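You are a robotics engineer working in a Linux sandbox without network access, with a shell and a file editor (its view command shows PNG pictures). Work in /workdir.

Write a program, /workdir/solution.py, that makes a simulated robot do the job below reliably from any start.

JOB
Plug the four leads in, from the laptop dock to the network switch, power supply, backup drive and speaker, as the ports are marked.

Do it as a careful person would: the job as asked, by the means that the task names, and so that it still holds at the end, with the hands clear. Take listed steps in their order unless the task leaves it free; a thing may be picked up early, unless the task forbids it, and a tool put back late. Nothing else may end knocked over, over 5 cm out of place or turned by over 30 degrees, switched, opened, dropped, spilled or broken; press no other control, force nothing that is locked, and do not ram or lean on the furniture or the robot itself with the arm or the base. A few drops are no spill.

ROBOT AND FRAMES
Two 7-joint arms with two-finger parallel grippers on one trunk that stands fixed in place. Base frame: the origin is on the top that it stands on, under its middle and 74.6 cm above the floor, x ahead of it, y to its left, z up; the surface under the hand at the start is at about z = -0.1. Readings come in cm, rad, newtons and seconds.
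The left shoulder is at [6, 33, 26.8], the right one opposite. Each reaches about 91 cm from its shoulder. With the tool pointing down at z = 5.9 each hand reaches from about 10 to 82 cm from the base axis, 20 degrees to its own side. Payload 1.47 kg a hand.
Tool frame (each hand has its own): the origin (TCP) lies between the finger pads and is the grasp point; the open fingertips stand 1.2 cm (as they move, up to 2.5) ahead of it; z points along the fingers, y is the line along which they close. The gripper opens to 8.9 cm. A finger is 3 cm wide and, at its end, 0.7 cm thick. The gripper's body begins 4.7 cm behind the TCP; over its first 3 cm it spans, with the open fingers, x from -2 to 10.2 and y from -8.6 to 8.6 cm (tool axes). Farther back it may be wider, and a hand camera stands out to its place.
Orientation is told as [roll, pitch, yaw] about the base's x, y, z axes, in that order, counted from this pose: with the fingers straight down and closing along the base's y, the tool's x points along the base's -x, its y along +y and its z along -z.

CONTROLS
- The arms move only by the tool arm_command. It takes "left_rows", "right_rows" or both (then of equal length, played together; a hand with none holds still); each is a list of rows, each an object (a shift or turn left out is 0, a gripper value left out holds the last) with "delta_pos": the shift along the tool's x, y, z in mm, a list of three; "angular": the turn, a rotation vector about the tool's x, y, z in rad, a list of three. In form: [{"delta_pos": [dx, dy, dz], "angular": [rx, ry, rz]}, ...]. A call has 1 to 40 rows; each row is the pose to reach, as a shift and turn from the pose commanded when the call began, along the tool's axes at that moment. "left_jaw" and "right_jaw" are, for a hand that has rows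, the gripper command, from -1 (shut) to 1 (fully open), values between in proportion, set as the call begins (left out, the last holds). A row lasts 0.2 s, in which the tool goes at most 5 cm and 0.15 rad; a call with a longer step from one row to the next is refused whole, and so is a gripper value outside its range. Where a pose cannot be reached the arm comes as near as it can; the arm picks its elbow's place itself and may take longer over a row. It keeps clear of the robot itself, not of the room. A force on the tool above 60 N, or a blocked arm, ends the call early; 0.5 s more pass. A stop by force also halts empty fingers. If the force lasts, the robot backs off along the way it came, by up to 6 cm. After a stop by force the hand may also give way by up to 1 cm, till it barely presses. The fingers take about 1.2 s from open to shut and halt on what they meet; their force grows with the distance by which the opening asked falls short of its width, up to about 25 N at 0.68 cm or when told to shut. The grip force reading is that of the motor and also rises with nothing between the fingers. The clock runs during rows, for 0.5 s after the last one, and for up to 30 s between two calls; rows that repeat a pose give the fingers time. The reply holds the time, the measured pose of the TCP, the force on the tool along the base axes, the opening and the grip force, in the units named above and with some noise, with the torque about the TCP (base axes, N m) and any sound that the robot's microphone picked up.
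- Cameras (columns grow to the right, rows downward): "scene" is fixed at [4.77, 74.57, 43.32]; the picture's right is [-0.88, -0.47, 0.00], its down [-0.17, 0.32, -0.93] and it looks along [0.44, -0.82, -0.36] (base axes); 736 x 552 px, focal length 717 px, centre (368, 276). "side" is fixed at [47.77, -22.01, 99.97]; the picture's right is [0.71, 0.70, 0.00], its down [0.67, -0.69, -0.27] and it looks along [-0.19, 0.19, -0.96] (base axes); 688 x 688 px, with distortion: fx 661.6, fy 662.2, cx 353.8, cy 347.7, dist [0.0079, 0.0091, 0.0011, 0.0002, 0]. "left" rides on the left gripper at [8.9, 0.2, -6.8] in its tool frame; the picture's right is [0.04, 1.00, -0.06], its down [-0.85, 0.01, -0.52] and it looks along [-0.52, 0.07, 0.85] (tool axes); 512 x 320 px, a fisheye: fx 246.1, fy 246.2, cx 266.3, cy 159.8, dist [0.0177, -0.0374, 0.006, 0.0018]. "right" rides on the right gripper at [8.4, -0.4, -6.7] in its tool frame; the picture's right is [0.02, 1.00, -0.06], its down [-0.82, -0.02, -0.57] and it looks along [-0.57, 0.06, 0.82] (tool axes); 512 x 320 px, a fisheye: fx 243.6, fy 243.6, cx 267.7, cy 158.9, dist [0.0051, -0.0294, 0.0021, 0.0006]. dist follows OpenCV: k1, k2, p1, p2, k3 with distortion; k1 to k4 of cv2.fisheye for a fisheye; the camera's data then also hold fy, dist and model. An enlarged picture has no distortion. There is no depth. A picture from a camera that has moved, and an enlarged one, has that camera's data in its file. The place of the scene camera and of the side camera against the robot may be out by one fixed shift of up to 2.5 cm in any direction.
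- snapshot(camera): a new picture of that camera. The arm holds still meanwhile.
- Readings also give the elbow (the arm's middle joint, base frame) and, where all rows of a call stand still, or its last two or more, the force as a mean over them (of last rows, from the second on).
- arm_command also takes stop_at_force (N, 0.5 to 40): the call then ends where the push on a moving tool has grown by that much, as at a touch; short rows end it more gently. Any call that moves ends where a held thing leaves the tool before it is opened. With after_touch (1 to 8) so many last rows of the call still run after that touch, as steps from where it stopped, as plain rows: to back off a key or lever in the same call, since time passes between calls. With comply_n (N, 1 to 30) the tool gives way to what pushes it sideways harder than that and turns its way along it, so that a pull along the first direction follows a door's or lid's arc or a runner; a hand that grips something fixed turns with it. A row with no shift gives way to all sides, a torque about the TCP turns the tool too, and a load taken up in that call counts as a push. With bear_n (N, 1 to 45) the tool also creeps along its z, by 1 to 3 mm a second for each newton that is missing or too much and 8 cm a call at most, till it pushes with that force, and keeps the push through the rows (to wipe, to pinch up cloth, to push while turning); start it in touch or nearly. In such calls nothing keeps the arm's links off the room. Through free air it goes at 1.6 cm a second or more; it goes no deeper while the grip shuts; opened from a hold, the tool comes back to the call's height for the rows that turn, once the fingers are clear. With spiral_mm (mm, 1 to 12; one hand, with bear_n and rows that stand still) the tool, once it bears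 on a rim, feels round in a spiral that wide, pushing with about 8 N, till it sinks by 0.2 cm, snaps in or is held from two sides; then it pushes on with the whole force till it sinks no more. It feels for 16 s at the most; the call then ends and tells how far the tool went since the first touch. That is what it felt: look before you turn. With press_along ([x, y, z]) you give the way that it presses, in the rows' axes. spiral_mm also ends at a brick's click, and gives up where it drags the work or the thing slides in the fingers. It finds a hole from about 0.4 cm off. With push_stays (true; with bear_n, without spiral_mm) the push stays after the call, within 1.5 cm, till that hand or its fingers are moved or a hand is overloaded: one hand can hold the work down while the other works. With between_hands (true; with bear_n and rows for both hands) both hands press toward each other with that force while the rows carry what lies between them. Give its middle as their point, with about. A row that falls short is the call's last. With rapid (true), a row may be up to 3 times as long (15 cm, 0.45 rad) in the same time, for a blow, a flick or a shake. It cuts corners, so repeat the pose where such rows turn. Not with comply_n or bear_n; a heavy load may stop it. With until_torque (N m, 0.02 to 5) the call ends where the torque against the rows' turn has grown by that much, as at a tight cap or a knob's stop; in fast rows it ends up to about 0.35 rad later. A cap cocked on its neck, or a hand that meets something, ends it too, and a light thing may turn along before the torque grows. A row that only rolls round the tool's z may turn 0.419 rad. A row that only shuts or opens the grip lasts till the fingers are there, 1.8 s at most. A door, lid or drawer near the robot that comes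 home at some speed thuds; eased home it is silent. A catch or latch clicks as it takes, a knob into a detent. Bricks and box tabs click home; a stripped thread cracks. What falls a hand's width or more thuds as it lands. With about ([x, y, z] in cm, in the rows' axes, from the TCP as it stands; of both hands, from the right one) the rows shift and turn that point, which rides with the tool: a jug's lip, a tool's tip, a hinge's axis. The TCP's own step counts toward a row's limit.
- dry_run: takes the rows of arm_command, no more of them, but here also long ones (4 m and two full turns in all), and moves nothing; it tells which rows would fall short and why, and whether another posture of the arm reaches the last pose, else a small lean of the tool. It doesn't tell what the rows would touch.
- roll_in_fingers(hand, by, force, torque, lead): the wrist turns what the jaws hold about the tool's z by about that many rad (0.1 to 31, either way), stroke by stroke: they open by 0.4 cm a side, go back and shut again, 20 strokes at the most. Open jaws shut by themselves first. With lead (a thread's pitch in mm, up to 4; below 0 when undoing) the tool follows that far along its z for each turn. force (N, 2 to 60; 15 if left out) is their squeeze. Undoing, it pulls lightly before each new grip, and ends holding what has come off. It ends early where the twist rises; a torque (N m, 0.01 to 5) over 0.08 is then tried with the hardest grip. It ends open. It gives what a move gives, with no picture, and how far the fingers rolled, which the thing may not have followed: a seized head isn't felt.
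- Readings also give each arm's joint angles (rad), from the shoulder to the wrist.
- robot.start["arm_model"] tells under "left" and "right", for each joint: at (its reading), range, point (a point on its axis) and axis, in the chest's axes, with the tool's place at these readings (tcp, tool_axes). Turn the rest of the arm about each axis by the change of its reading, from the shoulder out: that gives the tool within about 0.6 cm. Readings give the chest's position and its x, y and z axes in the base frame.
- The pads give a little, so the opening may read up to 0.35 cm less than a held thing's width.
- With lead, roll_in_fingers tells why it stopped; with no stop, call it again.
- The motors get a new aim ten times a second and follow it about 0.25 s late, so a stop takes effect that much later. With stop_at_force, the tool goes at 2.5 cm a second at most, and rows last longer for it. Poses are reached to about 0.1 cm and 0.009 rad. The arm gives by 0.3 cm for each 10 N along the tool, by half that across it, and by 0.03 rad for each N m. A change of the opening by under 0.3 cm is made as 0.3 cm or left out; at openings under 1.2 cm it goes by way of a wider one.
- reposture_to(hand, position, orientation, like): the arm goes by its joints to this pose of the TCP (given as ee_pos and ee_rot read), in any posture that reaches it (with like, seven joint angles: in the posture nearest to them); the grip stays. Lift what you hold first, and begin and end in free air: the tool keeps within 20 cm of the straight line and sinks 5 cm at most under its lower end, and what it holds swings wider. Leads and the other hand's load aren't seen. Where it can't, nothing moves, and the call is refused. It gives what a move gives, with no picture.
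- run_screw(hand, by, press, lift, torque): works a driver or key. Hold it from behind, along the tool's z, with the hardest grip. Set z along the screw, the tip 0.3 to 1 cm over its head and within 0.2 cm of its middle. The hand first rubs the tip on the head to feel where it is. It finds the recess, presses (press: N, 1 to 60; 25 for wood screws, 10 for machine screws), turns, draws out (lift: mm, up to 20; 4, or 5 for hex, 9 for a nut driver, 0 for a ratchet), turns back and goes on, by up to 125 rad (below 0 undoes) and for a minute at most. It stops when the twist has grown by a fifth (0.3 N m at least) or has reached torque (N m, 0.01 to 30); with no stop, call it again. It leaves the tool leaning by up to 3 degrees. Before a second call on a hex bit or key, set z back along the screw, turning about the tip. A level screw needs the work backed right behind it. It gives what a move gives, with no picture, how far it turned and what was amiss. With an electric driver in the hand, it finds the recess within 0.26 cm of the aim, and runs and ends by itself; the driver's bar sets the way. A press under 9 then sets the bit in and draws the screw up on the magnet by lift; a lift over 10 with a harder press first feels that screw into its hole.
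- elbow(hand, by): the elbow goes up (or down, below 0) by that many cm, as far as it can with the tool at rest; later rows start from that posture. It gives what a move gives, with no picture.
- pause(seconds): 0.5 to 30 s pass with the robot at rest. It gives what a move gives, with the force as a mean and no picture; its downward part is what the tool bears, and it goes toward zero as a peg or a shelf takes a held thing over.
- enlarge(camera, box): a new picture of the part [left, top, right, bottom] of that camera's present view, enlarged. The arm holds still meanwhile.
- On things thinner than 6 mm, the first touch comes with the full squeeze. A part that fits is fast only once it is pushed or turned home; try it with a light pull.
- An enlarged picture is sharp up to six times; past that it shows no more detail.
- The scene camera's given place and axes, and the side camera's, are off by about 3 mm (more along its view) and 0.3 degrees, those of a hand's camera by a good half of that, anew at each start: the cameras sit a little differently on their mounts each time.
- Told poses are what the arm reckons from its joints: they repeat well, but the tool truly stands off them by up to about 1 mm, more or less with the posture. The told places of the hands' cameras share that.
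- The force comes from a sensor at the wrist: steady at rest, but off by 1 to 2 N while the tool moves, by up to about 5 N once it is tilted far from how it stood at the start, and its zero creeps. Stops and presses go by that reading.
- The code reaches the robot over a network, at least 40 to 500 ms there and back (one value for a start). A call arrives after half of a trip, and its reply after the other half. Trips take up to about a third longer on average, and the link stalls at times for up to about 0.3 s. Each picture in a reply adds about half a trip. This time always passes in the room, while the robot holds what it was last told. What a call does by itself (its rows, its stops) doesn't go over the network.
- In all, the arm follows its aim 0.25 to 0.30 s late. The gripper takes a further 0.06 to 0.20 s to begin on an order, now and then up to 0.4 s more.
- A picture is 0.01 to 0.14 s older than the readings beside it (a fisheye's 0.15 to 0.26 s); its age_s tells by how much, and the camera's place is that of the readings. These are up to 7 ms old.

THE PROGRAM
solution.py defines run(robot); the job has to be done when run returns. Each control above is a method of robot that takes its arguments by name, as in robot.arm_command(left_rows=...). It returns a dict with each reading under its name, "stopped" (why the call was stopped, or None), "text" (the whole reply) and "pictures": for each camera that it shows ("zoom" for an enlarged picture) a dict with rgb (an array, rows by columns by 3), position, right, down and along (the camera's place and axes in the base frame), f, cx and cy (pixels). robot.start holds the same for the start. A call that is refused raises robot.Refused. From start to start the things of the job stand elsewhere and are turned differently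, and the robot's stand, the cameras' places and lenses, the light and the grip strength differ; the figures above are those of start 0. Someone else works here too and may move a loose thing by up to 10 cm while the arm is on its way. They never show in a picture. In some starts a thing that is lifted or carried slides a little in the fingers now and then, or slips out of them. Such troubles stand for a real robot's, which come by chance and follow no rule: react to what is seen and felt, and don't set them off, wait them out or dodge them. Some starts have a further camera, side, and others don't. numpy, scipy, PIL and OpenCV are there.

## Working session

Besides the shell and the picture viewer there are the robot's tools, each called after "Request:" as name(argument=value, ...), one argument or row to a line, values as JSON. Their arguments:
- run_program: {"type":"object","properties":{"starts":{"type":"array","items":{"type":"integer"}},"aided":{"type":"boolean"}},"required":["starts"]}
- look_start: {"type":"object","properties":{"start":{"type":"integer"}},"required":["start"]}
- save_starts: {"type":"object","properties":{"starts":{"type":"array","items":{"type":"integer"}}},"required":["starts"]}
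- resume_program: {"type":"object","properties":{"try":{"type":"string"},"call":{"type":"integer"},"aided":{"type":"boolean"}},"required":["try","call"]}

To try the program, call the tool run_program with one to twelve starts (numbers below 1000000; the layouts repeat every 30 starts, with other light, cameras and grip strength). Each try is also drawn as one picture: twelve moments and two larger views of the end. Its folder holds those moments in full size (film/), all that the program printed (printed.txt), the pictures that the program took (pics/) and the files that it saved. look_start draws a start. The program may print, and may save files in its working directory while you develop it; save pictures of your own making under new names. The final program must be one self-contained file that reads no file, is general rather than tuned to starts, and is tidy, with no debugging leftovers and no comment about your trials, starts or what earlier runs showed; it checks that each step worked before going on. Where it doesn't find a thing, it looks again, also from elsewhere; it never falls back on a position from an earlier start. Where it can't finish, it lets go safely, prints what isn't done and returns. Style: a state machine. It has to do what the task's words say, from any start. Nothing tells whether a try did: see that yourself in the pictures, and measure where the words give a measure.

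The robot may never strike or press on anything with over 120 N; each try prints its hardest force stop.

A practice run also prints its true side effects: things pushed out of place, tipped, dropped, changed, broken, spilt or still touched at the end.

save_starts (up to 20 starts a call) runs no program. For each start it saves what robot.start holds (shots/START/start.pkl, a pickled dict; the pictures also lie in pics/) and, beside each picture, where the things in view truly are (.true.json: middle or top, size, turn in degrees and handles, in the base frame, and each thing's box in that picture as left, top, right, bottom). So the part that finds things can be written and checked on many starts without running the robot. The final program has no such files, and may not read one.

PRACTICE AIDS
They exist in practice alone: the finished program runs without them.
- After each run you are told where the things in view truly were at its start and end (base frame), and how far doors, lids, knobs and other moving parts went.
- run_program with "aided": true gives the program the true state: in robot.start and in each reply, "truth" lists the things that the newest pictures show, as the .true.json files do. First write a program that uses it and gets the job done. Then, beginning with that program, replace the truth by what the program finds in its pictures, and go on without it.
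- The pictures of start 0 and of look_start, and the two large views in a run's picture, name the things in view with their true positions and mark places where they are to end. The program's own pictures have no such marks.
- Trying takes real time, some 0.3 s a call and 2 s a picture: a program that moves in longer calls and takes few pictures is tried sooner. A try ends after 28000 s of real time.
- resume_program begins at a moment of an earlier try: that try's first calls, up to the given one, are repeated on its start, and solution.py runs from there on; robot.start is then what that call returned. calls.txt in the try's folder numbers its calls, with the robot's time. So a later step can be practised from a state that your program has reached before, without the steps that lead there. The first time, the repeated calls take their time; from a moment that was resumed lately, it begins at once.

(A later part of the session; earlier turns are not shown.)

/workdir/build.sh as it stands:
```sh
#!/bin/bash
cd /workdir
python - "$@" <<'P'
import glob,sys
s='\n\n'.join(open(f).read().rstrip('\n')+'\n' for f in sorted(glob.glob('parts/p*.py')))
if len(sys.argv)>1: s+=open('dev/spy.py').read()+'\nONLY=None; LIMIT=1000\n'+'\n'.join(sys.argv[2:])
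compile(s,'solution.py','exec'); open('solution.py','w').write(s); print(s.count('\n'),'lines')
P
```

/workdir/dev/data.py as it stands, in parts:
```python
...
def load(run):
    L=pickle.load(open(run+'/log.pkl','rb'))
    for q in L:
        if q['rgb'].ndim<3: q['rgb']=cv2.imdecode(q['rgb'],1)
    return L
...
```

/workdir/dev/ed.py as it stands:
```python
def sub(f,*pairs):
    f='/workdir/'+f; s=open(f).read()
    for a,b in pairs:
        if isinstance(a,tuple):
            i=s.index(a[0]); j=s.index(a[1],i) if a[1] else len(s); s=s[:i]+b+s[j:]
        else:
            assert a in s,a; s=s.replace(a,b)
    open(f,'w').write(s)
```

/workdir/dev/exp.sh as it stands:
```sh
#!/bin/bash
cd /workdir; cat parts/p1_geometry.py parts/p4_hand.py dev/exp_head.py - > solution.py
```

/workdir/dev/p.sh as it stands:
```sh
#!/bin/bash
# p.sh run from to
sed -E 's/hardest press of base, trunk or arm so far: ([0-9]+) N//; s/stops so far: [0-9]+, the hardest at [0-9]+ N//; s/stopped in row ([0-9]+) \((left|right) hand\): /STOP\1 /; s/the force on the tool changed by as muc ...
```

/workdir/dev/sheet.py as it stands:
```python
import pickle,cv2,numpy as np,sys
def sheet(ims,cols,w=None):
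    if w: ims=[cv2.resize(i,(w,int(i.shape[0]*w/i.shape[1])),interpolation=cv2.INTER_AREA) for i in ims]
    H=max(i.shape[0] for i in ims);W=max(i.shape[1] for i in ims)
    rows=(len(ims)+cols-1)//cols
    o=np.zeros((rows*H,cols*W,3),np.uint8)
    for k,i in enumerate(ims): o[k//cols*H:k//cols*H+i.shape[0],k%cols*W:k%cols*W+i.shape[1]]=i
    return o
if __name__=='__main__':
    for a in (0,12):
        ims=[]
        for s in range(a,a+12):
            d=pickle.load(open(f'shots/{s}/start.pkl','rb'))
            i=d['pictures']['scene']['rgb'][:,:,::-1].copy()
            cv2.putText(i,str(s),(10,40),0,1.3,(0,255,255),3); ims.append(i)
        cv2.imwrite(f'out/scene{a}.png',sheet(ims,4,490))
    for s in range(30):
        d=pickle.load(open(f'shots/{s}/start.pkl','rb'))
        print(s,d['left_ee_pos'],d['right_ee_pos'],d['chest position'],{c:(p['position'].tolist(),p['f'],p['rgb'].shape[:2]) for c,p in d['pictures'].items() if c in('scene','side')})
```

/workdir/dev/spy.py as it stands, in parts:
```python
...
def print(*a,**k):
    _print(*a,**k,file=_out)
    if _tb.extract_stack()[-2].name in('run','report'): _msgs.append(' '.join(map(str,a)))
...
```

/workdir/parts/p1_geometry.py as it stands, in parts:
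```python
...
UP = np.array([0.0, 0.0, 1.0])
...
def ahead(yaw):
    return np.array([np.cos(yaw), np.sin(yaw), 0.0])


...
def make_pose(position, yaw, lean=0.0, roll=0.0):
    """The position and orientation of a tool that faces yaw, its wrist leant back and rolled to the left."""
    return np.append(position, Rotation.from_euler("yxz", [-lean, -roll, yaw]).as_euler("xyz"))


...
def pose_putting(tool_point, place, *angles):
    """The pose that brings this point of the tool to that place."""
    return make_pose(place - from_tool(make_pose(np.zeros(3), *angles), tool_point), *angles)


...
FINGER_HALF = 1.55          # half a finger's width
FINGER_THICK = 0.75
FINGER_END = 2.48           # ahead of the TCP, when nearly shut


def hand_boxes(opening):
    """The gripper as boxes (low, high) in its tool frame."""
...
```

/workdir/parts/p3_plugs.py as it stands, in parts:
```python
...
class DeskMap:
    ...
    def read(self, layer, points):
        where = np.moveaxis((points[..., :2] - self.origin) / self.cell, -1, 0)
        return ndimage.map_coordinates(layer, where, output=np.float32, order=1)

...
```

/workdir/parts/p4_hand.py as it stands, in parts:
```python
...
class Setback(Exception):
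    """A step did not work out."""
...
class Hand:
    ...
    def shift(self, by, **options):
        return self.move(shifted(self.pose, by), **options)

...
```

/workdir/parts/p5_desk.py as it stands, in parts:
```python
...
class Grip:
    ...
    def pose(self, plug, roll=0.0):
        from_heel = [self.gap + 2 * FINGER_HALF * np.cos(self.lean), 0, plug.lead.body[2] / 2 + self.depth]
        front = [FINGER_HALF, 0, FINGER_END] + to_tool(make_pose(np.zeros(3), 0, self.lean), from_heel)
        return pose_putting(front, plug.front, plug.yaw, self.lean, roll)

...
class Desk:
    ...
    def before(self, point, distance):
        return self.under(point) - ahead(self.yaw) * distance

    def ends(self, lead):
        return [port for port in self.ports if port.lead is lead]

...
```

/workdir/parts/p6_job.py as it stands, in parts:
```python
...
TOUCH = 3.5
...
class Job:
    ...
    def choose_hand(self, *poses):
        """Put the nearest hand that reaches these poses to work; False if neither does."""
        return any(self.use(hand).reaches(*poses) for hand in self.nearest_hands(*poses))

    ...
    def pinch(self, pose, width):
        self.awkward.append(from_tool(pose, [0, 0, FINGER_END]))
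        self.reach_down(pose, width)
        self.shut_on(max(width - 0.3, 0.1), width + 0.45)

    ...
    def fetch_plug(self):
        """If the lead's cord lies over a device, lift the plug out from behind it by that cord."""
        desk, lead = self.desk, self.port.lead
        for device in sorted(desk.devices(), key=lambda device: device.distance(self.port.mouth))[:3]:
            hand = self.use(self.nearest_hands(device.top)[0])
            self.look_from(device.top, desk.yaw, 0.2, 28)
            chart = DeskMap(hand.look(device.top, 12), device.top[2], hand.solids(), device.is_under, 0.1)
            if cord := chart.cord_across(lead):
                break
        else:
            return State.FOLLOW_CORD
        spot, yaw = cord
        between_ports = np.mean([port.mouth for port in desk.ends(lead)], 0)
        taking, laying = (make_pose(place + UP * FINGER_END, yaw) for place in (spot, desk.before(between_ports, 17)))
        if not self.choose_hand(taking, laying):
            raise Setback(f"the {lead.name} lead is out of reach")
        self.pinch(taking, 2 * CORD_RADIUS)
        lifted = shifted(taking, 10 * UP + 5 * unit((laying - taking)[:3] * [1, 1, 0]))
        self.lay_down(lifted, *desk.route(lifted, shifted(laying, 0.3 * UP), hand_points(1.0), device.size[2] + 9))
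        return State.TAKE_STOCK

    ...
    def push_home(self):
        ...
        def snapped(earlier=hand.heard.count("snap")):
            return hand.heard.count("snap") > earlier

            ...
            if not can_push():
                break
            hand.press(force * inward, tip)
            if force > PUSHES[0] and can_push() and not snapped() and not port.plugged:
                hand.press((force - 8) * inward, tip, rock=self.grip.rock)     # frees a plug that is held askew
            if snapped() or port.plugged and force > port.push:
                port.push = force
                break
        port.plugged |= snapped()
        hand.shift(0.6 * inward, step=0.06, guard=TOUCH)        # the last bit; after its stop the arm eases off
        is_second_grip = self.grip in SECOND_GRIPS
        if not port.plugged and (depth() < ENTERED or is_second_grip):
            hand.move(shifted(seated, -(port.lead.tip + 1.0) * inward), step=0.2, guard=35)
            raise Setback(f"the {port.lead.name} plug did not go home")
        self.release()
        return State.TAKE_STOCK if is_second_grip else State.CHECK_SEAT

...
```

```bash
cd /workdir && dev/p.sh 029_103 335 385; echo ...; dev/p.sh 029_103 432 470
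```

```text
== check_below call 261 t 482 pic 79 sound speaker
== sight_plug call 261 t 482 pic 79 sound speaker
 262 r [ 32.11 -25. 10.72] [0. 0. 0.11] [ 0. 0.1 -0.5] 8.87 E-24 J2.4,-0.8
 pic | 79 | s [ 27.92 -25.49] 0.11 m0.80
 clutter 0.00
== pick call 263 t 485 pic 80 sound speaker
 264 r [ 24.68 -25.84 6.07] [ 0. -0.07 0.11] [ 0. 0.2 -0.4] 2.03 E-24 J2.8,-0.6
 265 r [ 24.69 -25.84 6.08] [ 0. -0.07 0.11] [ 0.1 0.2 -0.4] 2.03 E-24 J2.8,-0.6
 266 r [ 24.63 -25.89 3.01] [-0. -0.07 0.11] [ 0. 0.2 -0.6] 2.03 g7.0 E-26 J2.8,-0.4
 267 r [ 24.65 -25.9 3.01] [-0. -0.07 0.11] [ 0.2 0.1 -0.5] 2.03 b-3 E-19 J2.9,-0.6
 268 r [ 24.61 -25.82 2.27] [-0. -0.07 0.11] [ 0.1 0.3 -0.2] 2.07 g3.5 E-20 J2.9,-0.5 STOP10 touch
 269 r [ 24.61 -25.82 2.27] [-0. -0.07 0.11] [-0.1 0.2 -0.4] 2.03 E-20 J2.9,-0.5
 270 r [ 24.64 -25.83 2.32] [ 0. -0.07 0.11] [ 0.1 0.4 -0.5] 0.68 E-20 J2.9,-0.5
 touch [-0.21 -0.24 -0.21 -0.17 -0.18 -0.2 -0.25 -0.26 -0.2 -0.25]
== carry call 270 t 500 pic 80 sound speaker
 271 r [-2.19 0.03 -0.05] [ 0. -0.06 -0.12] [-0.12 0.19 -0.9 ] 0.68 g8 E-17 J2.4,-0.8
 272 r [-2.21 0.04 -0.05] [-0. -0.07 -0.12] [ 0.16 0.32 -0.7 ] 0.68 E-17 J2.4,-0.8
== push_home call 272 t 511 pic 80 sound speaker
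 273 r [-0.97 -0.02 -0.03] [-0. -0.07 -0.13] [-1.38 0.54 -0.6 ] 0.68 g3.5 E-17 J2.3,-0.8 STOP16 touch
 274 r [-0.38 0.01 -0.06] [-0. -0.06 -0.13] [-8.56 -0.86 0.3 ] 0.68 b10.0 E-17 J2.3,-0.8
 275 r [-0.12 -0.01 0. ] [ 0. -0.07 -0.13] [ 1.9 1.75 -0.2 ] 0.68 g3.5 E-17 J2.3,-0.8 heard: snap STOP3 touch
 276 r [-0.21 -0.09 -0.02] [ 0. -0.07 -0.13] [-0.16 0.48 -0.5 ] 1.88 E-17 J2.3,-0.8
 277 r [-0.17 -0.07 5. ] [ 0. -0.07 -0.13] [-0.04 0.3 -0.6 ] 1.88 E-17 J2.3,-0.9
== check_seat call 277 t 522 pic 80 sound speaker
 278 r [ 46.93 -30.87 17.87] [ 0. 0. -0.12] [ 0. 0.3 -0.4] 8.87 E-18 J1.8,-1.3
 seat sound 0.08
== regrip call 279 t 524 pic 81 sound speaker
 281 r [ 40.22 -30.02 7.02] [-0. -0.25 -0.12] [ 0.3 0.5 -0.7] 2.2 E-20 J2.5,-0.6
 282 r [ 40.24 -30.02 7.02] [-0. -0.25 -0.12] [ 0.3 0.3 -0.7] 2.2 E-20 J2.5,-0.6
 283 r [ 40.31 -30.05 3.93] [ 0. -0.25 -0.12] [ 0.2 0.5 -0.6] 2.2 g7.0 E-22 J2.5,-0.5
 284 r [ 40.33 -30.04 3.93] [ 0. -0.25 -0.12] [ 0.7 0.7 -0.5] 0.65 E-22 J2.5,-0.5
== push_home call 284 t 535 pic 81 sound speaker
 285 r [-0.16 -0.01 -0.03] [ 0. -0.25 -0.12] [ 0.46 0.36 -0.6 ] 0.65 g3.5 E-22 J2.5,-0.5 STOP4 touch
 286 r [-0.03 -0.03 -0.1 ] [ 0. -0.24 -0.12] [-10.77 0.68 0. ] 0.65 b10.0 E-21 J2.5,-0.5
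 287 r [-0.02 -0.01 -0.09] [ 0. -0.23 -0.12] [-17.32 -0.13 2.1 ] 0.65 b18.0 E-21 J2.5,-0.5
 288 r [-0. 0.01 -0.1 ] [ 0. -0.22 -0.12] [-25.85 -0.38 6. ] 0.65 b26.0 E-21 J2.5,-0.6
 289 r [ 0.02 0.02 -0.05] [ 0. -0.23 -0.12] [-19.54 -0.1 1.9 ] 0.65 b18.0 ROCK E-21 J2.5,-0.6
 290 r [ 0.04 -0.01 -0.08] [ 0. -0.21 -0.12] [-34.3 -0.51 6.3 ] 0.65 b34.0 E-20 J2.5,-0.6
 291 r [ 0.08 -0.03 -0.03] [ 0.01 -0.22 -0.12] [-26.83 -0.6 2.6 ] 0.65 b26.0 ROCK E-20 J2.5,-0.6
 292 r [ 0.34 -0.01 -0.03] [ 0. -0.2 -0.12] [-43.14 -0.7 5.3 ] 0.72 b42.0 E-20 J2.5,-0.6
 293 r [ 0.36 -0.01 -0.03] [ 0. -0.2 -0.12] [-35.24 -0.23 1.6 ] 0.72 b34.0 ROCK E-20 J2.5,-0.6
 294 r [ 0.36 -0.01 -0.03] [ 0. -0.2 -0.12] [-1.15 0.36 0.7 ] 0.72 g3.5 E-20 J2.5,-0.6 STOP5 touch
 295 r [-2.4 -0.03 -0.05] [ 0. -0.25 -0.12] [ 0.14 0.52 -0.8 ] 0.72 g35 E-22 J2.6,-0.5 heard: pop
 296 r [-2.38 -0.05 -0.04] [-0. -0.25 -0.12] [ 0.06 0.31 -0.8 ] 0.72 b-3 E-17 J2.7,-0.6
push_home: the sound plug did not go home
== recover call 296 t 563 pic 81 sound speaker
 297 r [ 34.31 -29.27 2.55] [ 0. -0.25 -0.12] [-0.1 0.2 -0.7] 0.72 g6 E-18 J2.8,-0.5
 298 r [ 34.31 -29.27 2.55] [ 0. -0.25 -0.12] [ 0. 0.2 -0.7] 1.88 E-18 J2.8,-0.5
 299 r [ 34.35 -29.27 7.59] [-0. -0.25 -0.12] [ 0.1 0.4 -1. ] 1.88 E-15 J2.7,-0.8
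== take_stock call 299 t 573 pic 81 sound speaker
== check_seat call 299 t 573 pic 81 sound speaker
...
 326 r [ 34.46 -29.56 6.08] [-0.01 -0.07 -0.02] [-0.3 0.5 -0.5] 1.96 E-24 J2.5,-0.6
 327 r [ 34.48 -29.55 6.09] [-0. -0.07 -0.02] [-0.3 0.6 -0.5] 1.96 E-24 J2.5,-0.6
 328 r [ 34.44 -29.57 3.04] [-0. -0.07 -0.03] [-0.2 0.5 -0.5] 1.96 g7.0 E-24 J2.5,-0.5
 329 r [ 34.46 -29.53 2.27] [ 0. -0.07 -0.03] [-0.4 0.4 0. ] 1.96 g3.5 E-24 J2.5,-0.5 STOP10 touch
 330 r [ 34.49 -29.54 2.37] [ 0. -0.07 -0.03] [-0.1 0.3 -0.5] 1.96 E-24 J2.5,-0.5
 331 r [ 34.47 -29.55 2.37] [ 0. -0.07 -0.03] [-0.1 0.5 -0.2] 0.68 E-24 J2.5,-0.5
 touch [-0.21 -0.24 -0.21 -0.17 -0.18 -0.2 -0.25 -0.26 -0.2 -0.25 -0.25]
== carry call 331 t 621 pic 93 sound speaker
 332 r [-2.27 -0.01 -0.02] [ 0. -0.07 -0.12] [-0.06 0.5 -0.6 ] 0.68 g8 E-22 J2.3,-0.7
 333 r [-2.14 -0.03 -0.03] [ 0. -0.07 -0.12] [-0.17 0.58 -0.7 ] 0.68 E-22 J2.3,-0.7
== push_home call 333 t 628 pic 93 sound speaker
 334 r [-0.76 0.03 0.03] [ 0. -0.07 -0.12] [ 1.32 0.77 -1. ] 0.68 g3.5 E-22 J2.3,-0.7 STOP16 touch
 335 r [-0.3 0.01 -0.04] [ 0. -0.06 -0.12] [-9.55 0.63 0.7 ] 0.68 b10.0 E-21 J2.3,-0.7
 336 r [-0.11 -0.01 0.02] [ 0. -0.07 -0.12] [0. 0.81 2.7 ] 0.68 g3.5 E-22 J2.3,-0.7 heard: snap STOP3 touch
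 337 r [-0.17 0.01 -0.01] [ 0. -0.07 -0.12] [ 0.05 0.41 -0.5 ] 1.88 E-22 J2.3,-0.7
 338 r [-0.2 -0. 5.04] [ 0. -0.07 -0.12] [-0.16 0.48 -0.7 ] 1.88 E-21 J2.2,-0.8
== check_seat call 338 t 638 pic 93 sound speaker
 339 r [ 46.91 -30.81 17.84] [-0. 0. -0.12] [-0.3 0.6 -0.4] 8.87 E-21 J1.8,-1.2
 seat sound 0.16
== regrip call 340 t 641 pic 94 sound speaker
 342 r [ 40.18 -30.06 6.94] [ 0. -0.25 -0.12] [-0.1 0.6 -0.7] 2.2 E-25 J2.4,-0.5
 343 r [ 40.21 -30.07 6.97] [-0. -0.25 -0.12] [ 0.1 0.4 -0.7] 2.2 b-3 E-19 J2.5,-0.6
 344 r [ 40.22 -30.05 6.97] [ 0. -0.25 -0.12] [ 0.1 0.4 -0.7] 2.2 E-19 J2.5,-0.6
 345 r [ 40.18 -30.06 3.93] [ 0. -0.25 -0.12] [ 0.2 0.5 -0.4] 2.2 g7.0 E-21 J2.5,-0.5
 346 r [ 40.19 -30.05 3.93] [ 0.01 -0.25 -0.12] [ 0.8 0.7 -0.4] 0.61 E-21 J2.5,-0.5
== push_home call 346 t 652 pic 94 sound speaker
 347 r [-0.3 -0.01 -0.03] [ 0.01 -0.25 -0.12] [-0.68 0.62 0.7 ] 0.61 g3.5 E-21 J2.5,-0.5 STOP3 touch
 348 r [-0.11 -0. -0.05] [ 0. -0.24 -0.12] [-9.76 0.71 1.1 ] 0.61 b10.0 E-20 J2.5,-0.6
 349 r [-0.1 0.01 -0.07] [ 0. -0.23 -0.12] [-17.41 -0.14 3.9 ] 0.61 b18.0 E-20 J2.5,-0.6
 350 r [-0.09 0.01 -0.06] [ 0. -0.23 -0.12] [-26.21 0.08 6. ] 0.61 b26.0 E-20 J2.5,-0.6
 351 r [-0.07 -0.01 -0.04] [ 0. -0.23 -0.12] [-19. 0.47 2.1 ] 0.65 b18.0 ROCK E-20 J2.5,-0.6
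 352 r [-0.02 0.01 -0.07] [ 0. -0.21 -0.12] [-34.16 -0.8 6.1 ] 0.65 b34.0 E-19 J2.5,-0.6
 353 r [ 0.02 0. -0.02] [ 0.01 -0.22 -0.12] [-26.4 -0.85 2.8 ] 0.65 b26.0 ROCK E-19 J2.5,-0.6
 354 r [ 0.36 -0. -0.07] [ 0.01 -0.2 -0.12] [-42.82 -1.67 6.9 ] 0.72 b42.0 E-19 J2.5,-0.6
 355 r [ 0.39 -0.02 -0.05] [ 0. -0.21 -0.12] [-34.32 -1.12 1. ] 0.72 b34.0 ROCK E-19 J2.5,-0.6
 356 r [ 0.39 -0.02 -0.06] [ 0. -0.21 -0.12] [-0.72 0.11 -0.4 ] 0.72 g3.5 E-19 J2.5,-0.6 STOP4 touch
 357 r [-2.41 -0.03 0. ] [ 0. -0.24 -0.12] [ 0.04 0.51 -0.6 ] 0.72 g35 E-21 J2.6,-0.5 heard: pop
push_home: the sound plug did not go home
== recover call 357 t 680 pic 94 sound speaker
```

```bash
cd /workdir && dev/p.sh 029_142 | grep -n "fetch_plug" | head -30; n=$(dev/p.sh 029_142 | grep -n "== fetch_plug" | head -1 | cut -d: -f1); dev/p.sh 029_142 $n $((n+32))
```

```text
135:== fetch_plug call 124 t 202 pic 51 network laptop dock
142:fetch_plug: the network lead is out of reach
174:== fetch_plug call 159 t 255 pic 64 network laptop dock
181:fetch_plug: the network lead is out of reach
213:== fetch_plug call 194 t 306 pic 77 network laptop dock
220:fetch_plug: the network lead is out of reach
252:== fetch_plug call 229 t 358 pic 90 network laptop dock
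259:fetch_plug: the network lead is out of reach
291:== fetch_plug call 264 t 411 pic 103 network laptop dock
298:fetch_plug: the network lead is out of reach
330:== fetch_plug call 299 t 463 pic 116 network laptop dock
337:fetch_plug: the network lead is out of reach
685:== fetch_plug call 564 t 938 pic 188 network laptop dock
696:fetch_plug: the network lead caught on the way
729:== fetch_plug call 605 t 1011 pic 201 network laptop dock
740:fetch_plug: the network lead caught on the way
773:== fetch_plug call 646 t 1085 pic 214 network laptop dock
780:fetch_plug: the network lead is out of reach
812:== fetch_plug call 681 t 1137 pic 227 network laptop dock
823:fetch_plug: the network lead caught on the way
856:== fetch_plug call 722 t 1210 pic 240 network laptop dock
867:fetch_plug: the network lead caught on the way
== fetch_plug call 124 t 202 pic 51 network laptop dock
 125 l [25.96 37.97 27.98] [0. 0. 0.] [0.1 0.2 0.2] 8.88 
 126 r [49.61 -0.92 26.75] [ 0. -0.3 0.01] [0. 0. 0.3] 8.88 E-11 J1.2,-1.4
 128 r [ 24.99 -23.09 28.03] [0. 0. 0.] [-0.4 0.3 0.1] 8.88 E-19 J2.3,-1.4
 dry left hand would fall short: row 1 (row 1: joint 6 at its end (1 is at the shoulder); short by 0.5 cm and 0.0 rad; another posture of the arm reaches the last pose)
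 130 l [25.99 37.96 27.99] [0. 0. 0.] [0.1 0.1 0. ] 8.88 
 dry right hand would fall short: row 1, 2 (row 1: joint 6 at its end (1 is at the shoulder); short by 1.9 cm and 0.035 rad; another posture of the arm reaches the last pose)
fetch_plug: the network lead is out of reach
== recover call 131 t 213 pic 52 network laptop dock
 132 r [ 25. -23.08 28.04] [0. 0. 0.] [ 0.1 -0.1 0.6] 8.88 E-19 J2.3,-1.4
== take_stock call 132 t 213 pic 52 network laptop dock
== find_plug call 132 t 213 pic 52
 133 r [ 25.05 -22.97 27.96] [0. 0. 0.] [-0.2 -0.1 0.1] 8.88 E-19 J2.3,-1.4
 134 l [37.72 5.31 24.95] [-0.01 -0. 0.01] [ 0.3 -0.1 0.1] 8.88 
 pic | 52
 136 l [37.34 28.55 25.02] [ 0. -0. 0.01] [ 0.3 -0.1 0. ] 8.88 
 pic | 53
 138 l [48.33 3.42 26.66] [ 0. -0.14 0.01] [ 0.3 0. -0.1] 8.88 
 pic | 54
 140 l [51.9 30.74 26.2 ] [ 0. -0.01 0.02] [ 0.5 -0.1 0.1] 8.88 
 pic | 55
 142 l [30.41 7.24 26.11] [-0. 0.01 0.01] [ 0.3 -0.2 0.2] 8.88 
 pic | 56
 144 l [30.29 26.49 26. ] [ 0. -0. 0.01] [0.2 0. 0.2] 8.88 
 pic | 57
 146 l [55.47 1.38 16.03] [-0.01 -0.3 0.01] [0.7 0.3 0.1] 8.88 
 pic | 58
 148 l [59.87 32.81 16.45] [ 0.01 -0. 0.01] [ 0.3 -0.3 0. ] 8.88 
 pic | 59
 150 l [48.11 16.45 26.21] [-0.01 0. 0.02] [ 0.2 0.1 -0.1] 8.88 
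 pic | 60
 152 l [48.03 17.61 26.26] [ 0.01 -0. 0.01] [ 0.3 -0.1 -0.1] 8.88 
 pic | 61
```

```bash
cd /workdir && ls runs/029_start142 runs/029_start142/film; cat dev/show.py dev/c.py
```

```text
runs/029_start142:
calls.txt
film
film.png
log.pkl
pics
printed.txt
solution.py
trace.txt

runs/029_start142/film:
00_0s.png
01_36s.png
02_90s.png
03_131s.png
04_184s.png
05_294s.png
06_416s.png
07_648s.png
08_759s.png
09_888s.png
10_1097s.png
11_1247s.png
import sys,pickle,cv2,numpy as np
sys.path.insert(0,'/workdir/dev')
from sheet import sheet
run=sys.argv[1]; import data,glob; L=data.load(glob.glob(f'/workdir/runs/{run}*')[0])
idx=eval(sys.argv[2]); cols=int(sys.argv[3]); w=int(sys.argv[4]) if len(sys.argv)>4 else None
g=float(sys.argv[5]) if len(sys.argv)>5 else 1
ims=[]
for k in idx:
    i=L[k]['rgb'][:,:,::-1].copy(); i=(255*(i/255.)**g).astype(np.uint8); cv2.putText(i,f"{k} {L[k]['tag']}",(5,22),0,0.7,(0,255,255),2); ims.append(i)
cv2.imwrite('/workdir/out/show.png',sheet(ims,cols,w))
exec(open('/workdir/dev/lib.py').read())
ims=[]
for a in sys.argv[1:]:
    r,ks=a.split(':'); L=R(r.replace('_','_start'))
    for k in eval(ks+','):
        m=chart_of(L[k]); P=[p for l in LEADS for p in m.plugs(l)]
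        print(a,k,*[f'{p.lead.name[0]} {p.middle[:2]} {p.yaw:.2f} m{p.match:.2f}' for p in P],sep=' | ')
        ims+=chart_img(m,P,380)
cv2.imwrite('/workdir/out/show.png',sheet(ims,4,None))
```

```bash
cd /workdir && dev/p.sh 029_142 685 700; dev/p.sh 029_142 729 742;  dev/p.sh 029_142 812 824; python dev/show.py 029_start142 "51,58,188,201,227,240" 3 420; cat runs/029_start142/printed.txt | head -20
```

```text
== fetch_plug call 564 t 938 pic 188 network laptop dock
 565 l [26.05 37.91 28. ] [0. 0. 0.01] [ 0.4 -0.2 0.2] 8.83 
 566 r [49.57 -0.93 26.61] [ 0. -0.3 0.01] [ 0.1 -0.2 -0.1] 8.88 E-12 J1.1,-1.4
 568 r [ 25.05 -23.09 28.03] [0.01 0. 0.01] [ 0.1 0. -0.1] 8.88 E-21 J2.3,-1.4
 570 l [52.84 2.05 12.23] [-0. -0.01 -0.28] [ 0.1 -0.2 0. ] 1.4 
 571 l [52.85 2.07 12.24] [-0. -0.01 -0.28] [ 0.1 -0.3 0.2] 1.4 
 572 l [52.9 2.07 9.19] [ 0.01 0. -0.28] [ 0.2 -0.4 0.3] 1.4 g7.0 
 573 l [52.95 2.07 8.57] [-0. 0.01 -0.28] [-0.2 -0.1 1.2] 1.43 g3.5 STOP10 touch
 574 l [52.96 2.06 8.57] [-0. 0.01 -0.28] [-0.2 -0.2 0.8] 1.43 
 575 l [52.94 2.08 8.62] [-0. 0.01 -0.28] [-0.1 -0.2 0.4] 0.27 
 576 l [50.25 3.99 14.96] [-0. 0. -0.28] [-0.5 0.3 -3.4] 0.27 g8 STOP17 touch
fetch_plug: the network lead caught on the way
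== recover call 576 t 966 pic 189 network laptop dock
 577 l [52.94 2.03 8.81] [ 0. 0. -0.28] [-0.1 -0.3 0.4] 0.27 g6 
 578 l [52.94 2.03 8.81] [ 0. 0. -0.28] [ 0.2 -0.4 0.3] 1.49 
 579 l [52.98 2.02 9.81] [-0. 0. -0.28] [ 0.2 -0.2 0.1] 1.49 
== fetch_plug call 605 t 1011 pic 201 network laptop dock
 606 l [25.97 38.01 28.07] [-0. 0. 0.] [ 0. -0.4 0.3] 8.88 
 607 r [49.58 -0.95 26.58] [ 0. -0.29 0.01] [-0.1 -0.1 0.1] 8.88 E-12 J1.1,-1.4
 609 r [ 24.98 -22.9 27.96] [-0. -0. -0.] [ 0.1 -0.1 -0.1] 8.88 E-22 J2.3,-1.3
 611 l [52.83 1.43 12.1 ] [ 0. -0. -0.29] [-0.1 -0.3 0.3] 1.35 
 612 l [52.84 1.44 12.1 ] [ 0. -0. -0.29] [ 0. -0.5 0.3] 1.35 
 613 l [52.94 1.46 9.19] [ 0. -0. -0.29] [-0.1 -0.5 0.4] 1.35 g7.0 
 614 l [52.95 1.43 8.56] [-0. 0. -0.29] [ 0.2 -0.1 0.7] 1.4 g3.5 STOP10 touch
 615 l [52.94 1.42 8.57] [-0.01 0. -0.29] [ 0. -0.2 0.8] 1.35 
 616 l [52.94 1.43 8.61] [-0.01 0. -0.29] [ 0.1 -0.4 0.1] 0.27 
 617 l [50.71 3.09 13.82] [-0.01 0. -0.29] [-0.6 0.3 -3.5] 0.27 g8 STOP15 touch
fetch_plug: the network lead caught on the way
== recover call 617 t 1039 pic 202 network laptop dock
 618 l [52.93 1.44 8.89] [ 0. -0. -0.29] [-0.2 -0.3 0.3] 0.27 g6 
== fetch_plug call 681 t 1137 pic 227 network laptop dock
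 682 l [25.98 38.01 27.98] [ 0. -0. 0.] [ 0.1 -0.4 0.2] 8.88 
 683 r [49.45 -0.81 26.72] [ 0. -0.3 0.01] [ 0. -0.2 -0.1] 8.88 E-12 J1.1,-1.3
 685 r [ 25.02 -23.09 27.96] [-0. 0. 0.01] [-0.4 -0.2 -0.5] 8.88 E-22 J2.3,-1.3
 687 l [52.82 1.29 12.3 ] [ 0. -0.01 -0.29] [ 0.2 -0.4 0.1] 1.35 
 688 l [52.83 1.31 12.3 ] [ 0. -0.01 -0.29] [ 0.1 -0.3 0.2] 1.35 
 689 l [52.88 1.36 9.14] [ 0. -0. -0.28] [ 0.3 -0.4 0.2] 1.35 g7.0 
 690 l [52.92 1.37 8.54] [-0.01 0. -0.28] [0.3 0. 0.8] 1.35 g3.5 STOP10 touch
 691 l [52.92 1.36 8.54] [-0.01 0. -0.28] [ 0.2 -0.1 0.4] 1.35 
 692 l [52.87 1.36 8.59] [ 0. 0.01 -0.28] [ 0.2 -0.4 0.4] 0.24 
 693 l [50.88 2.88 13.11] [-0.01 0. -0.28] [-0.4 0.6 -4.1] 0.24 g8 STOP13 touch
fetch_plug: the network lead caught on the way
== recover call 693 t 1164 pic 228 network laptop dock
F.nTTTTTTF.pF.p.d.d.s.sRsTTTTT
fetch_plug: the network lead is out of reach x7; fetch_plug: the network lead caught on the way x4; Not done: the network lead is not plugged into the laptop dock.; END t 1247 cpu 77; WANT 47.8,1.6 47.4,32.8 47.5,6.0 47.3,18.3 47.5,-7.4 47.7,-19.7 47.9,-3.0 48.2,-34.2 z2.9 x1
```

View /workdir/out/show.png

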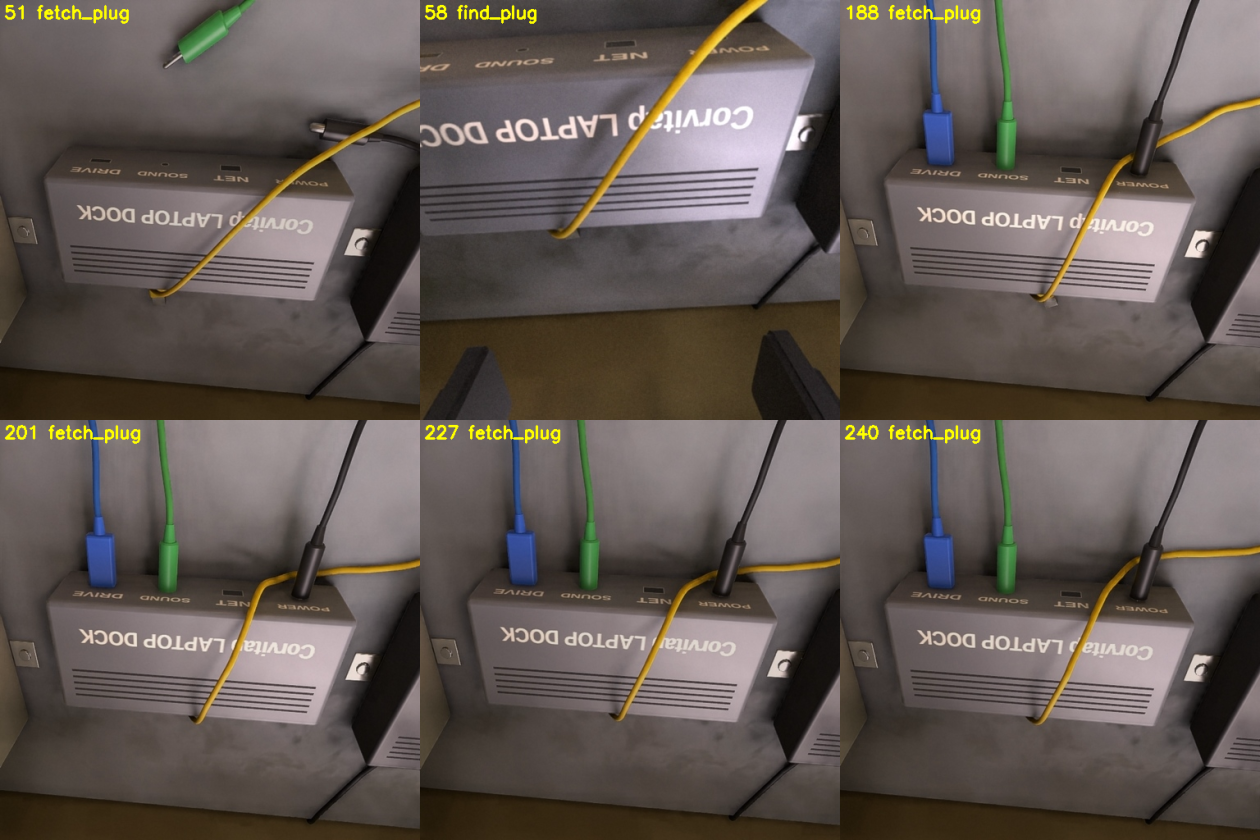

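Request:
look_start(
  start=22,
)

```text
clock: 0.0
left_ee_pos: [41.28, 20.96, 32.41]
left_ee_rot: [-0.002, -0.002, -0.002]
left_wrist_force: [0.0, 0.0, 0.0]
left_wrist_torque: [0.0, 0.0, 0.0]
left_opening: 8.89
left_grasp_force: 0.2
left_joint angles: [1.241, -0.515, -0.71, 2.114, -0.33, 1.438, -2.499]
left_elbow: [5.7, 44.49, 54.28]
right_ee_pos: [35.78, -15.86, 35.72]
right_ee_rot: [0.0, 0.0, 0.0]
right_wrist_force: [0.0, 0.0, 0.0]
right_wrist_torque: [0.0, 0.0, 0.0]
right_opening: 8.89
right_grasp_force: 0.1
right_joint angles: [1.068, -0.501, -0.405, 2.096, -0.19, 1.511, -2.423]
right_elbow: [3.09, -42.6, 54.8]
chest position: [-0.0, -0.01, 26.81]
chest axes: [[1.0, 0.0, 0.0], [0.0, 1.0, 0.0], [0.0, 0.0, 1.0]]
pictures: runs/030_start22/pics/000_scene.png, runs/030_start22/pics/000_right.png, runs/030_start22/pics/000_left.png, runs/030_start22/pics/000_side.png
```

```bash
cd /workdir && cat > /tmp/e.py <<'E'
import sys; sys.path.insert(0,'/workdir/dev')
from ed import sub
sub('parts/p6_job.py',
("""        port.plugged |= snapped()
        hand.shift(0.6 * inward, step=0.06, guard=TOUCH)        # the last bit; after its stop the arm eases off
""","""        hand.shift(0.6 * inward, step=0.06, guard=TOUCH)        # the last bit; after its stop the arm eases off
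        port.plugged |= snapped()
"""),
("""        between_ports = np.mean([port.mouth for port in desk.ends(lead)], 0)
        taking, laying = (make_pose(place + UP * FINGER_END, yaw) for place in (spot, desk.before(between_ports, 17)))
        if not self.choose_hand(taking, laying):
            raise Setback(f"the {lead.name} lead is out of reach")
""","""        place = desk.before(np.mean([port.mouth for port in desk.ends(lead)], 0), 17)
        for lean in (0.0, 0.12, 0.24):
            taking, laying = (pose_putting(HEEL, point - FINGER_HALF * ahead(yaw), yaw, lean) for point in (spot, place))
            if self.choose_hand(taking, laying):
                break
        else:
            raise Setback(f"the {lead.name} lead is out of reach")
"""))
sub('parts/p1_geometry.py',
("""FINGER_END = 2.48           # ahead of the TCP, when nearly shut
""","""FINGER_END = 2.48           # ahead of the TCP, when nearly shut
FINGERTIPS = np.array([0, 0, FINGER_END])
HEEL = np.array([FINGER_HALF, 0, FINGER_END])       # their lowest corner when the wrist leans back
"""))
sub('parts/p5_desk.py',("front = [FINGER_HALF, 0, FINGER_END] + to_tool","front = HEEL + to_tool"))
s=open('parts/p6_job.py').read().replace('[0, 0, FINGER_END]','FINGERTIPS'); open('parts/p6_job.py','w').write(s)
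E
python /tmp/e.py && ./build.sh dev "LIMIT=1300"; ls shots | tr '\n' ' '; ls shots/0 shots/0/pics; python - <<'E'
import json,glob
f=sorted(glob.glob('/workdir/shots/0/pics/*side*.true.json'))[0]
print(json.dumps(json.load(open(f)))[:1800])
E
```

```text
1505 lines
0 1 10 11 12 13 14 15 16 17 18 19 2 20 21 22 23 24 25 26 27 28 29 3 4 5 6 7 8 9 shots/0:
pics
start.pkl

shots/0/pics:
000_left.json
000_left.png
000_left.true.json
000_right.json
000_right.png
000_right.true.json
000_scene.json
000_scene.png
000_scene.true.json
000_side.json
000_side.png
000_side.true.json
{"time_s": 0.0, "things": [{"name": "network lead", "centre": [21.2, 10.4, 0.1], "corners": [[34.4, -0.3, 0.5], [28.0, 26.2, 0.5], [16.5, 21.8, 0.1], [21.5, -1.7, 0.1]], "top_z": 0.5, "box": [324, 201, 455, 364]}, {"name": "network plug", "centre": [36.7, -0.7, 0.5], "size": [1.5, 1.3, 5.0], "yaw": -101.0, "tilt": 90, "foot_top_z": [-0.1, 1.2], "box": [381, 363, 404, 392]}, {"name": "network plug", "centre": [30.3, 26.1, 0.5], "size": [1.5, 1.3, 5.0], "yaw": -94.0, "tilt": 90, "foot_top_z": [-0.1, 1.2]}, {"name": "power lead", "centre": [31.8, 7.1, 0.1], "corners": [[37.8, 13.5, 0.4], [31.0, 11.4, 0.1], [29.0, 3.7, 0.1], [34.1, 1.5, 0.2]], "top_z": 0.4, "box": [373, 299, 457, 358]}, {"name": "power plug", "centre": [36.8, 5.3, 0.5], "size": [1.2, 1.2, 4.8], "yaw": -30.0, "tilt": 90, "foot_top_z": [-0.2, 1.1], "box": [403, 344, 434, 357]}, {"name": "power plug", "centre": [39.8, 14.4, 0.5], "size": [1.2, 1.2, 4.8], "yaw": -64.0, "tilt": 90, "foot_top_z": [-0.2, 1.1], "box": [457, 318, 487, 330]}, {"name": "drive lead", "centre": [39.8, -15.7, 0.1], "corners": [[46.5, -11.2, 0.3], [41.4, -10.4, 0.1], [36.6, -19.5, 0.1], [39.7, -21.7, 0.1]], "top_z": 0.3, "box": [300, 438, 392, 493]}, {"name": "drive plug",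 "centre": [48.6, -11.9, 0.4], "size": [1.7, 1.0, 4.8], "yaw": -109.0, "tilt": 90, "foot_top_z": [-0.1, 0.9], "box": [388, 470, 409, 501]}, {"name": "drive plug", "centre": [44.2, -17.6, 0.4], "size": [1.7, 1.0, 4.8], "yaw": -44.0, "tilt": 90, "foot_top_z": [-0.1, 0.9], "box": [333, 485, 366, 498]}, {"name": "sound lead", "centre": [33.9, -28.4, 0.1], "corners": [[48.4, -31.6, 0.4], [30.6, -9.0, 0.4], [25.5, -14.5, 0.1], [39.0, -40.3, 0.1]], "top_z": 0.4, "box": [202, 414, 301, 602]}, {"name": "sound plug", "centre": [32.0, -7.1, 0.5], "size": [1.2, 1.2, 5.1], "yaw": -36
```

```bash
cd /workdir && grep -n "HEEL\|FINGERTIPS" parts/*.py | cut -c1-150 && grep -n -A1 "the last bit" parts/p6_job.py && tail -3 solution.py && python - <<'E'
import json,glob
for s in range(30):
    seen={}
    for f in glob.glob(f'/workdir/shots/{s}/pics/*.true.json'):
        for t in json.load(open(f))['things']:
            if t['name'] in('network plug','drive plug'): seen[tuple(t['centre'])]=t
    for t in seen.values():
        h=t['foot_top_z'][1]-t['foot_top_z'][0]
        if abs(h-t['size'][1])>0.15 or t['tilt']!=90: print(s,t['name'],t['centre'],t['tilt'],t['foot_top_z'])
E
```

```text
parts/p1_geometry.py:191:FINGERTIPS = np.array([0, 0, FINGER_END])
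parts/p1_geometry.py:192:HEEL = np.array([FINGER_HALF, 0, FINGER_END])       # their lowest corner when the wrist leans back
parts/p5_desk.py:14:        front = HEEL + to_tool(make_pose(np.zeros(3), 0, self.lean), from_heel)
parts/p6_job.py:128:        self.awkward.append(from_tool(pose, FINGERTIPS))
parts/p6_job.py:261:            taking, laying = (pose_putting(HEEL, point - FINGER_HALF * ahead(yaw), yaw, lean) for point in (spot, place))
parts/p6_job.py:334:        tips = from_tool(self.grip.pose(plug), FINGERTIPS)
parts/p6_job.py:351:            tips = from_tool(pose, FINGERTIPS)
454:        hand.shift(0.6 * inward, step=0.06, guard=TOUCH)        # the last bit; after its stop the arm eases off
455-        port.plugged |= snapped()

ONLY=None; LIMIT=1000
LIMIT=13007 network plug [39.4, 10.8, -0.1] 88 [-0.8, 0.6]
24 drive plug [29.7, -17.3, 0.1] 89 [-0.4, 0.7]
28 network plug [26.0, -2.2, 0.7] 84 [-0.3, 1.6]
29 network plug [31.5, -1.0, 0.1] 88 [-0.6, 0.9]
```

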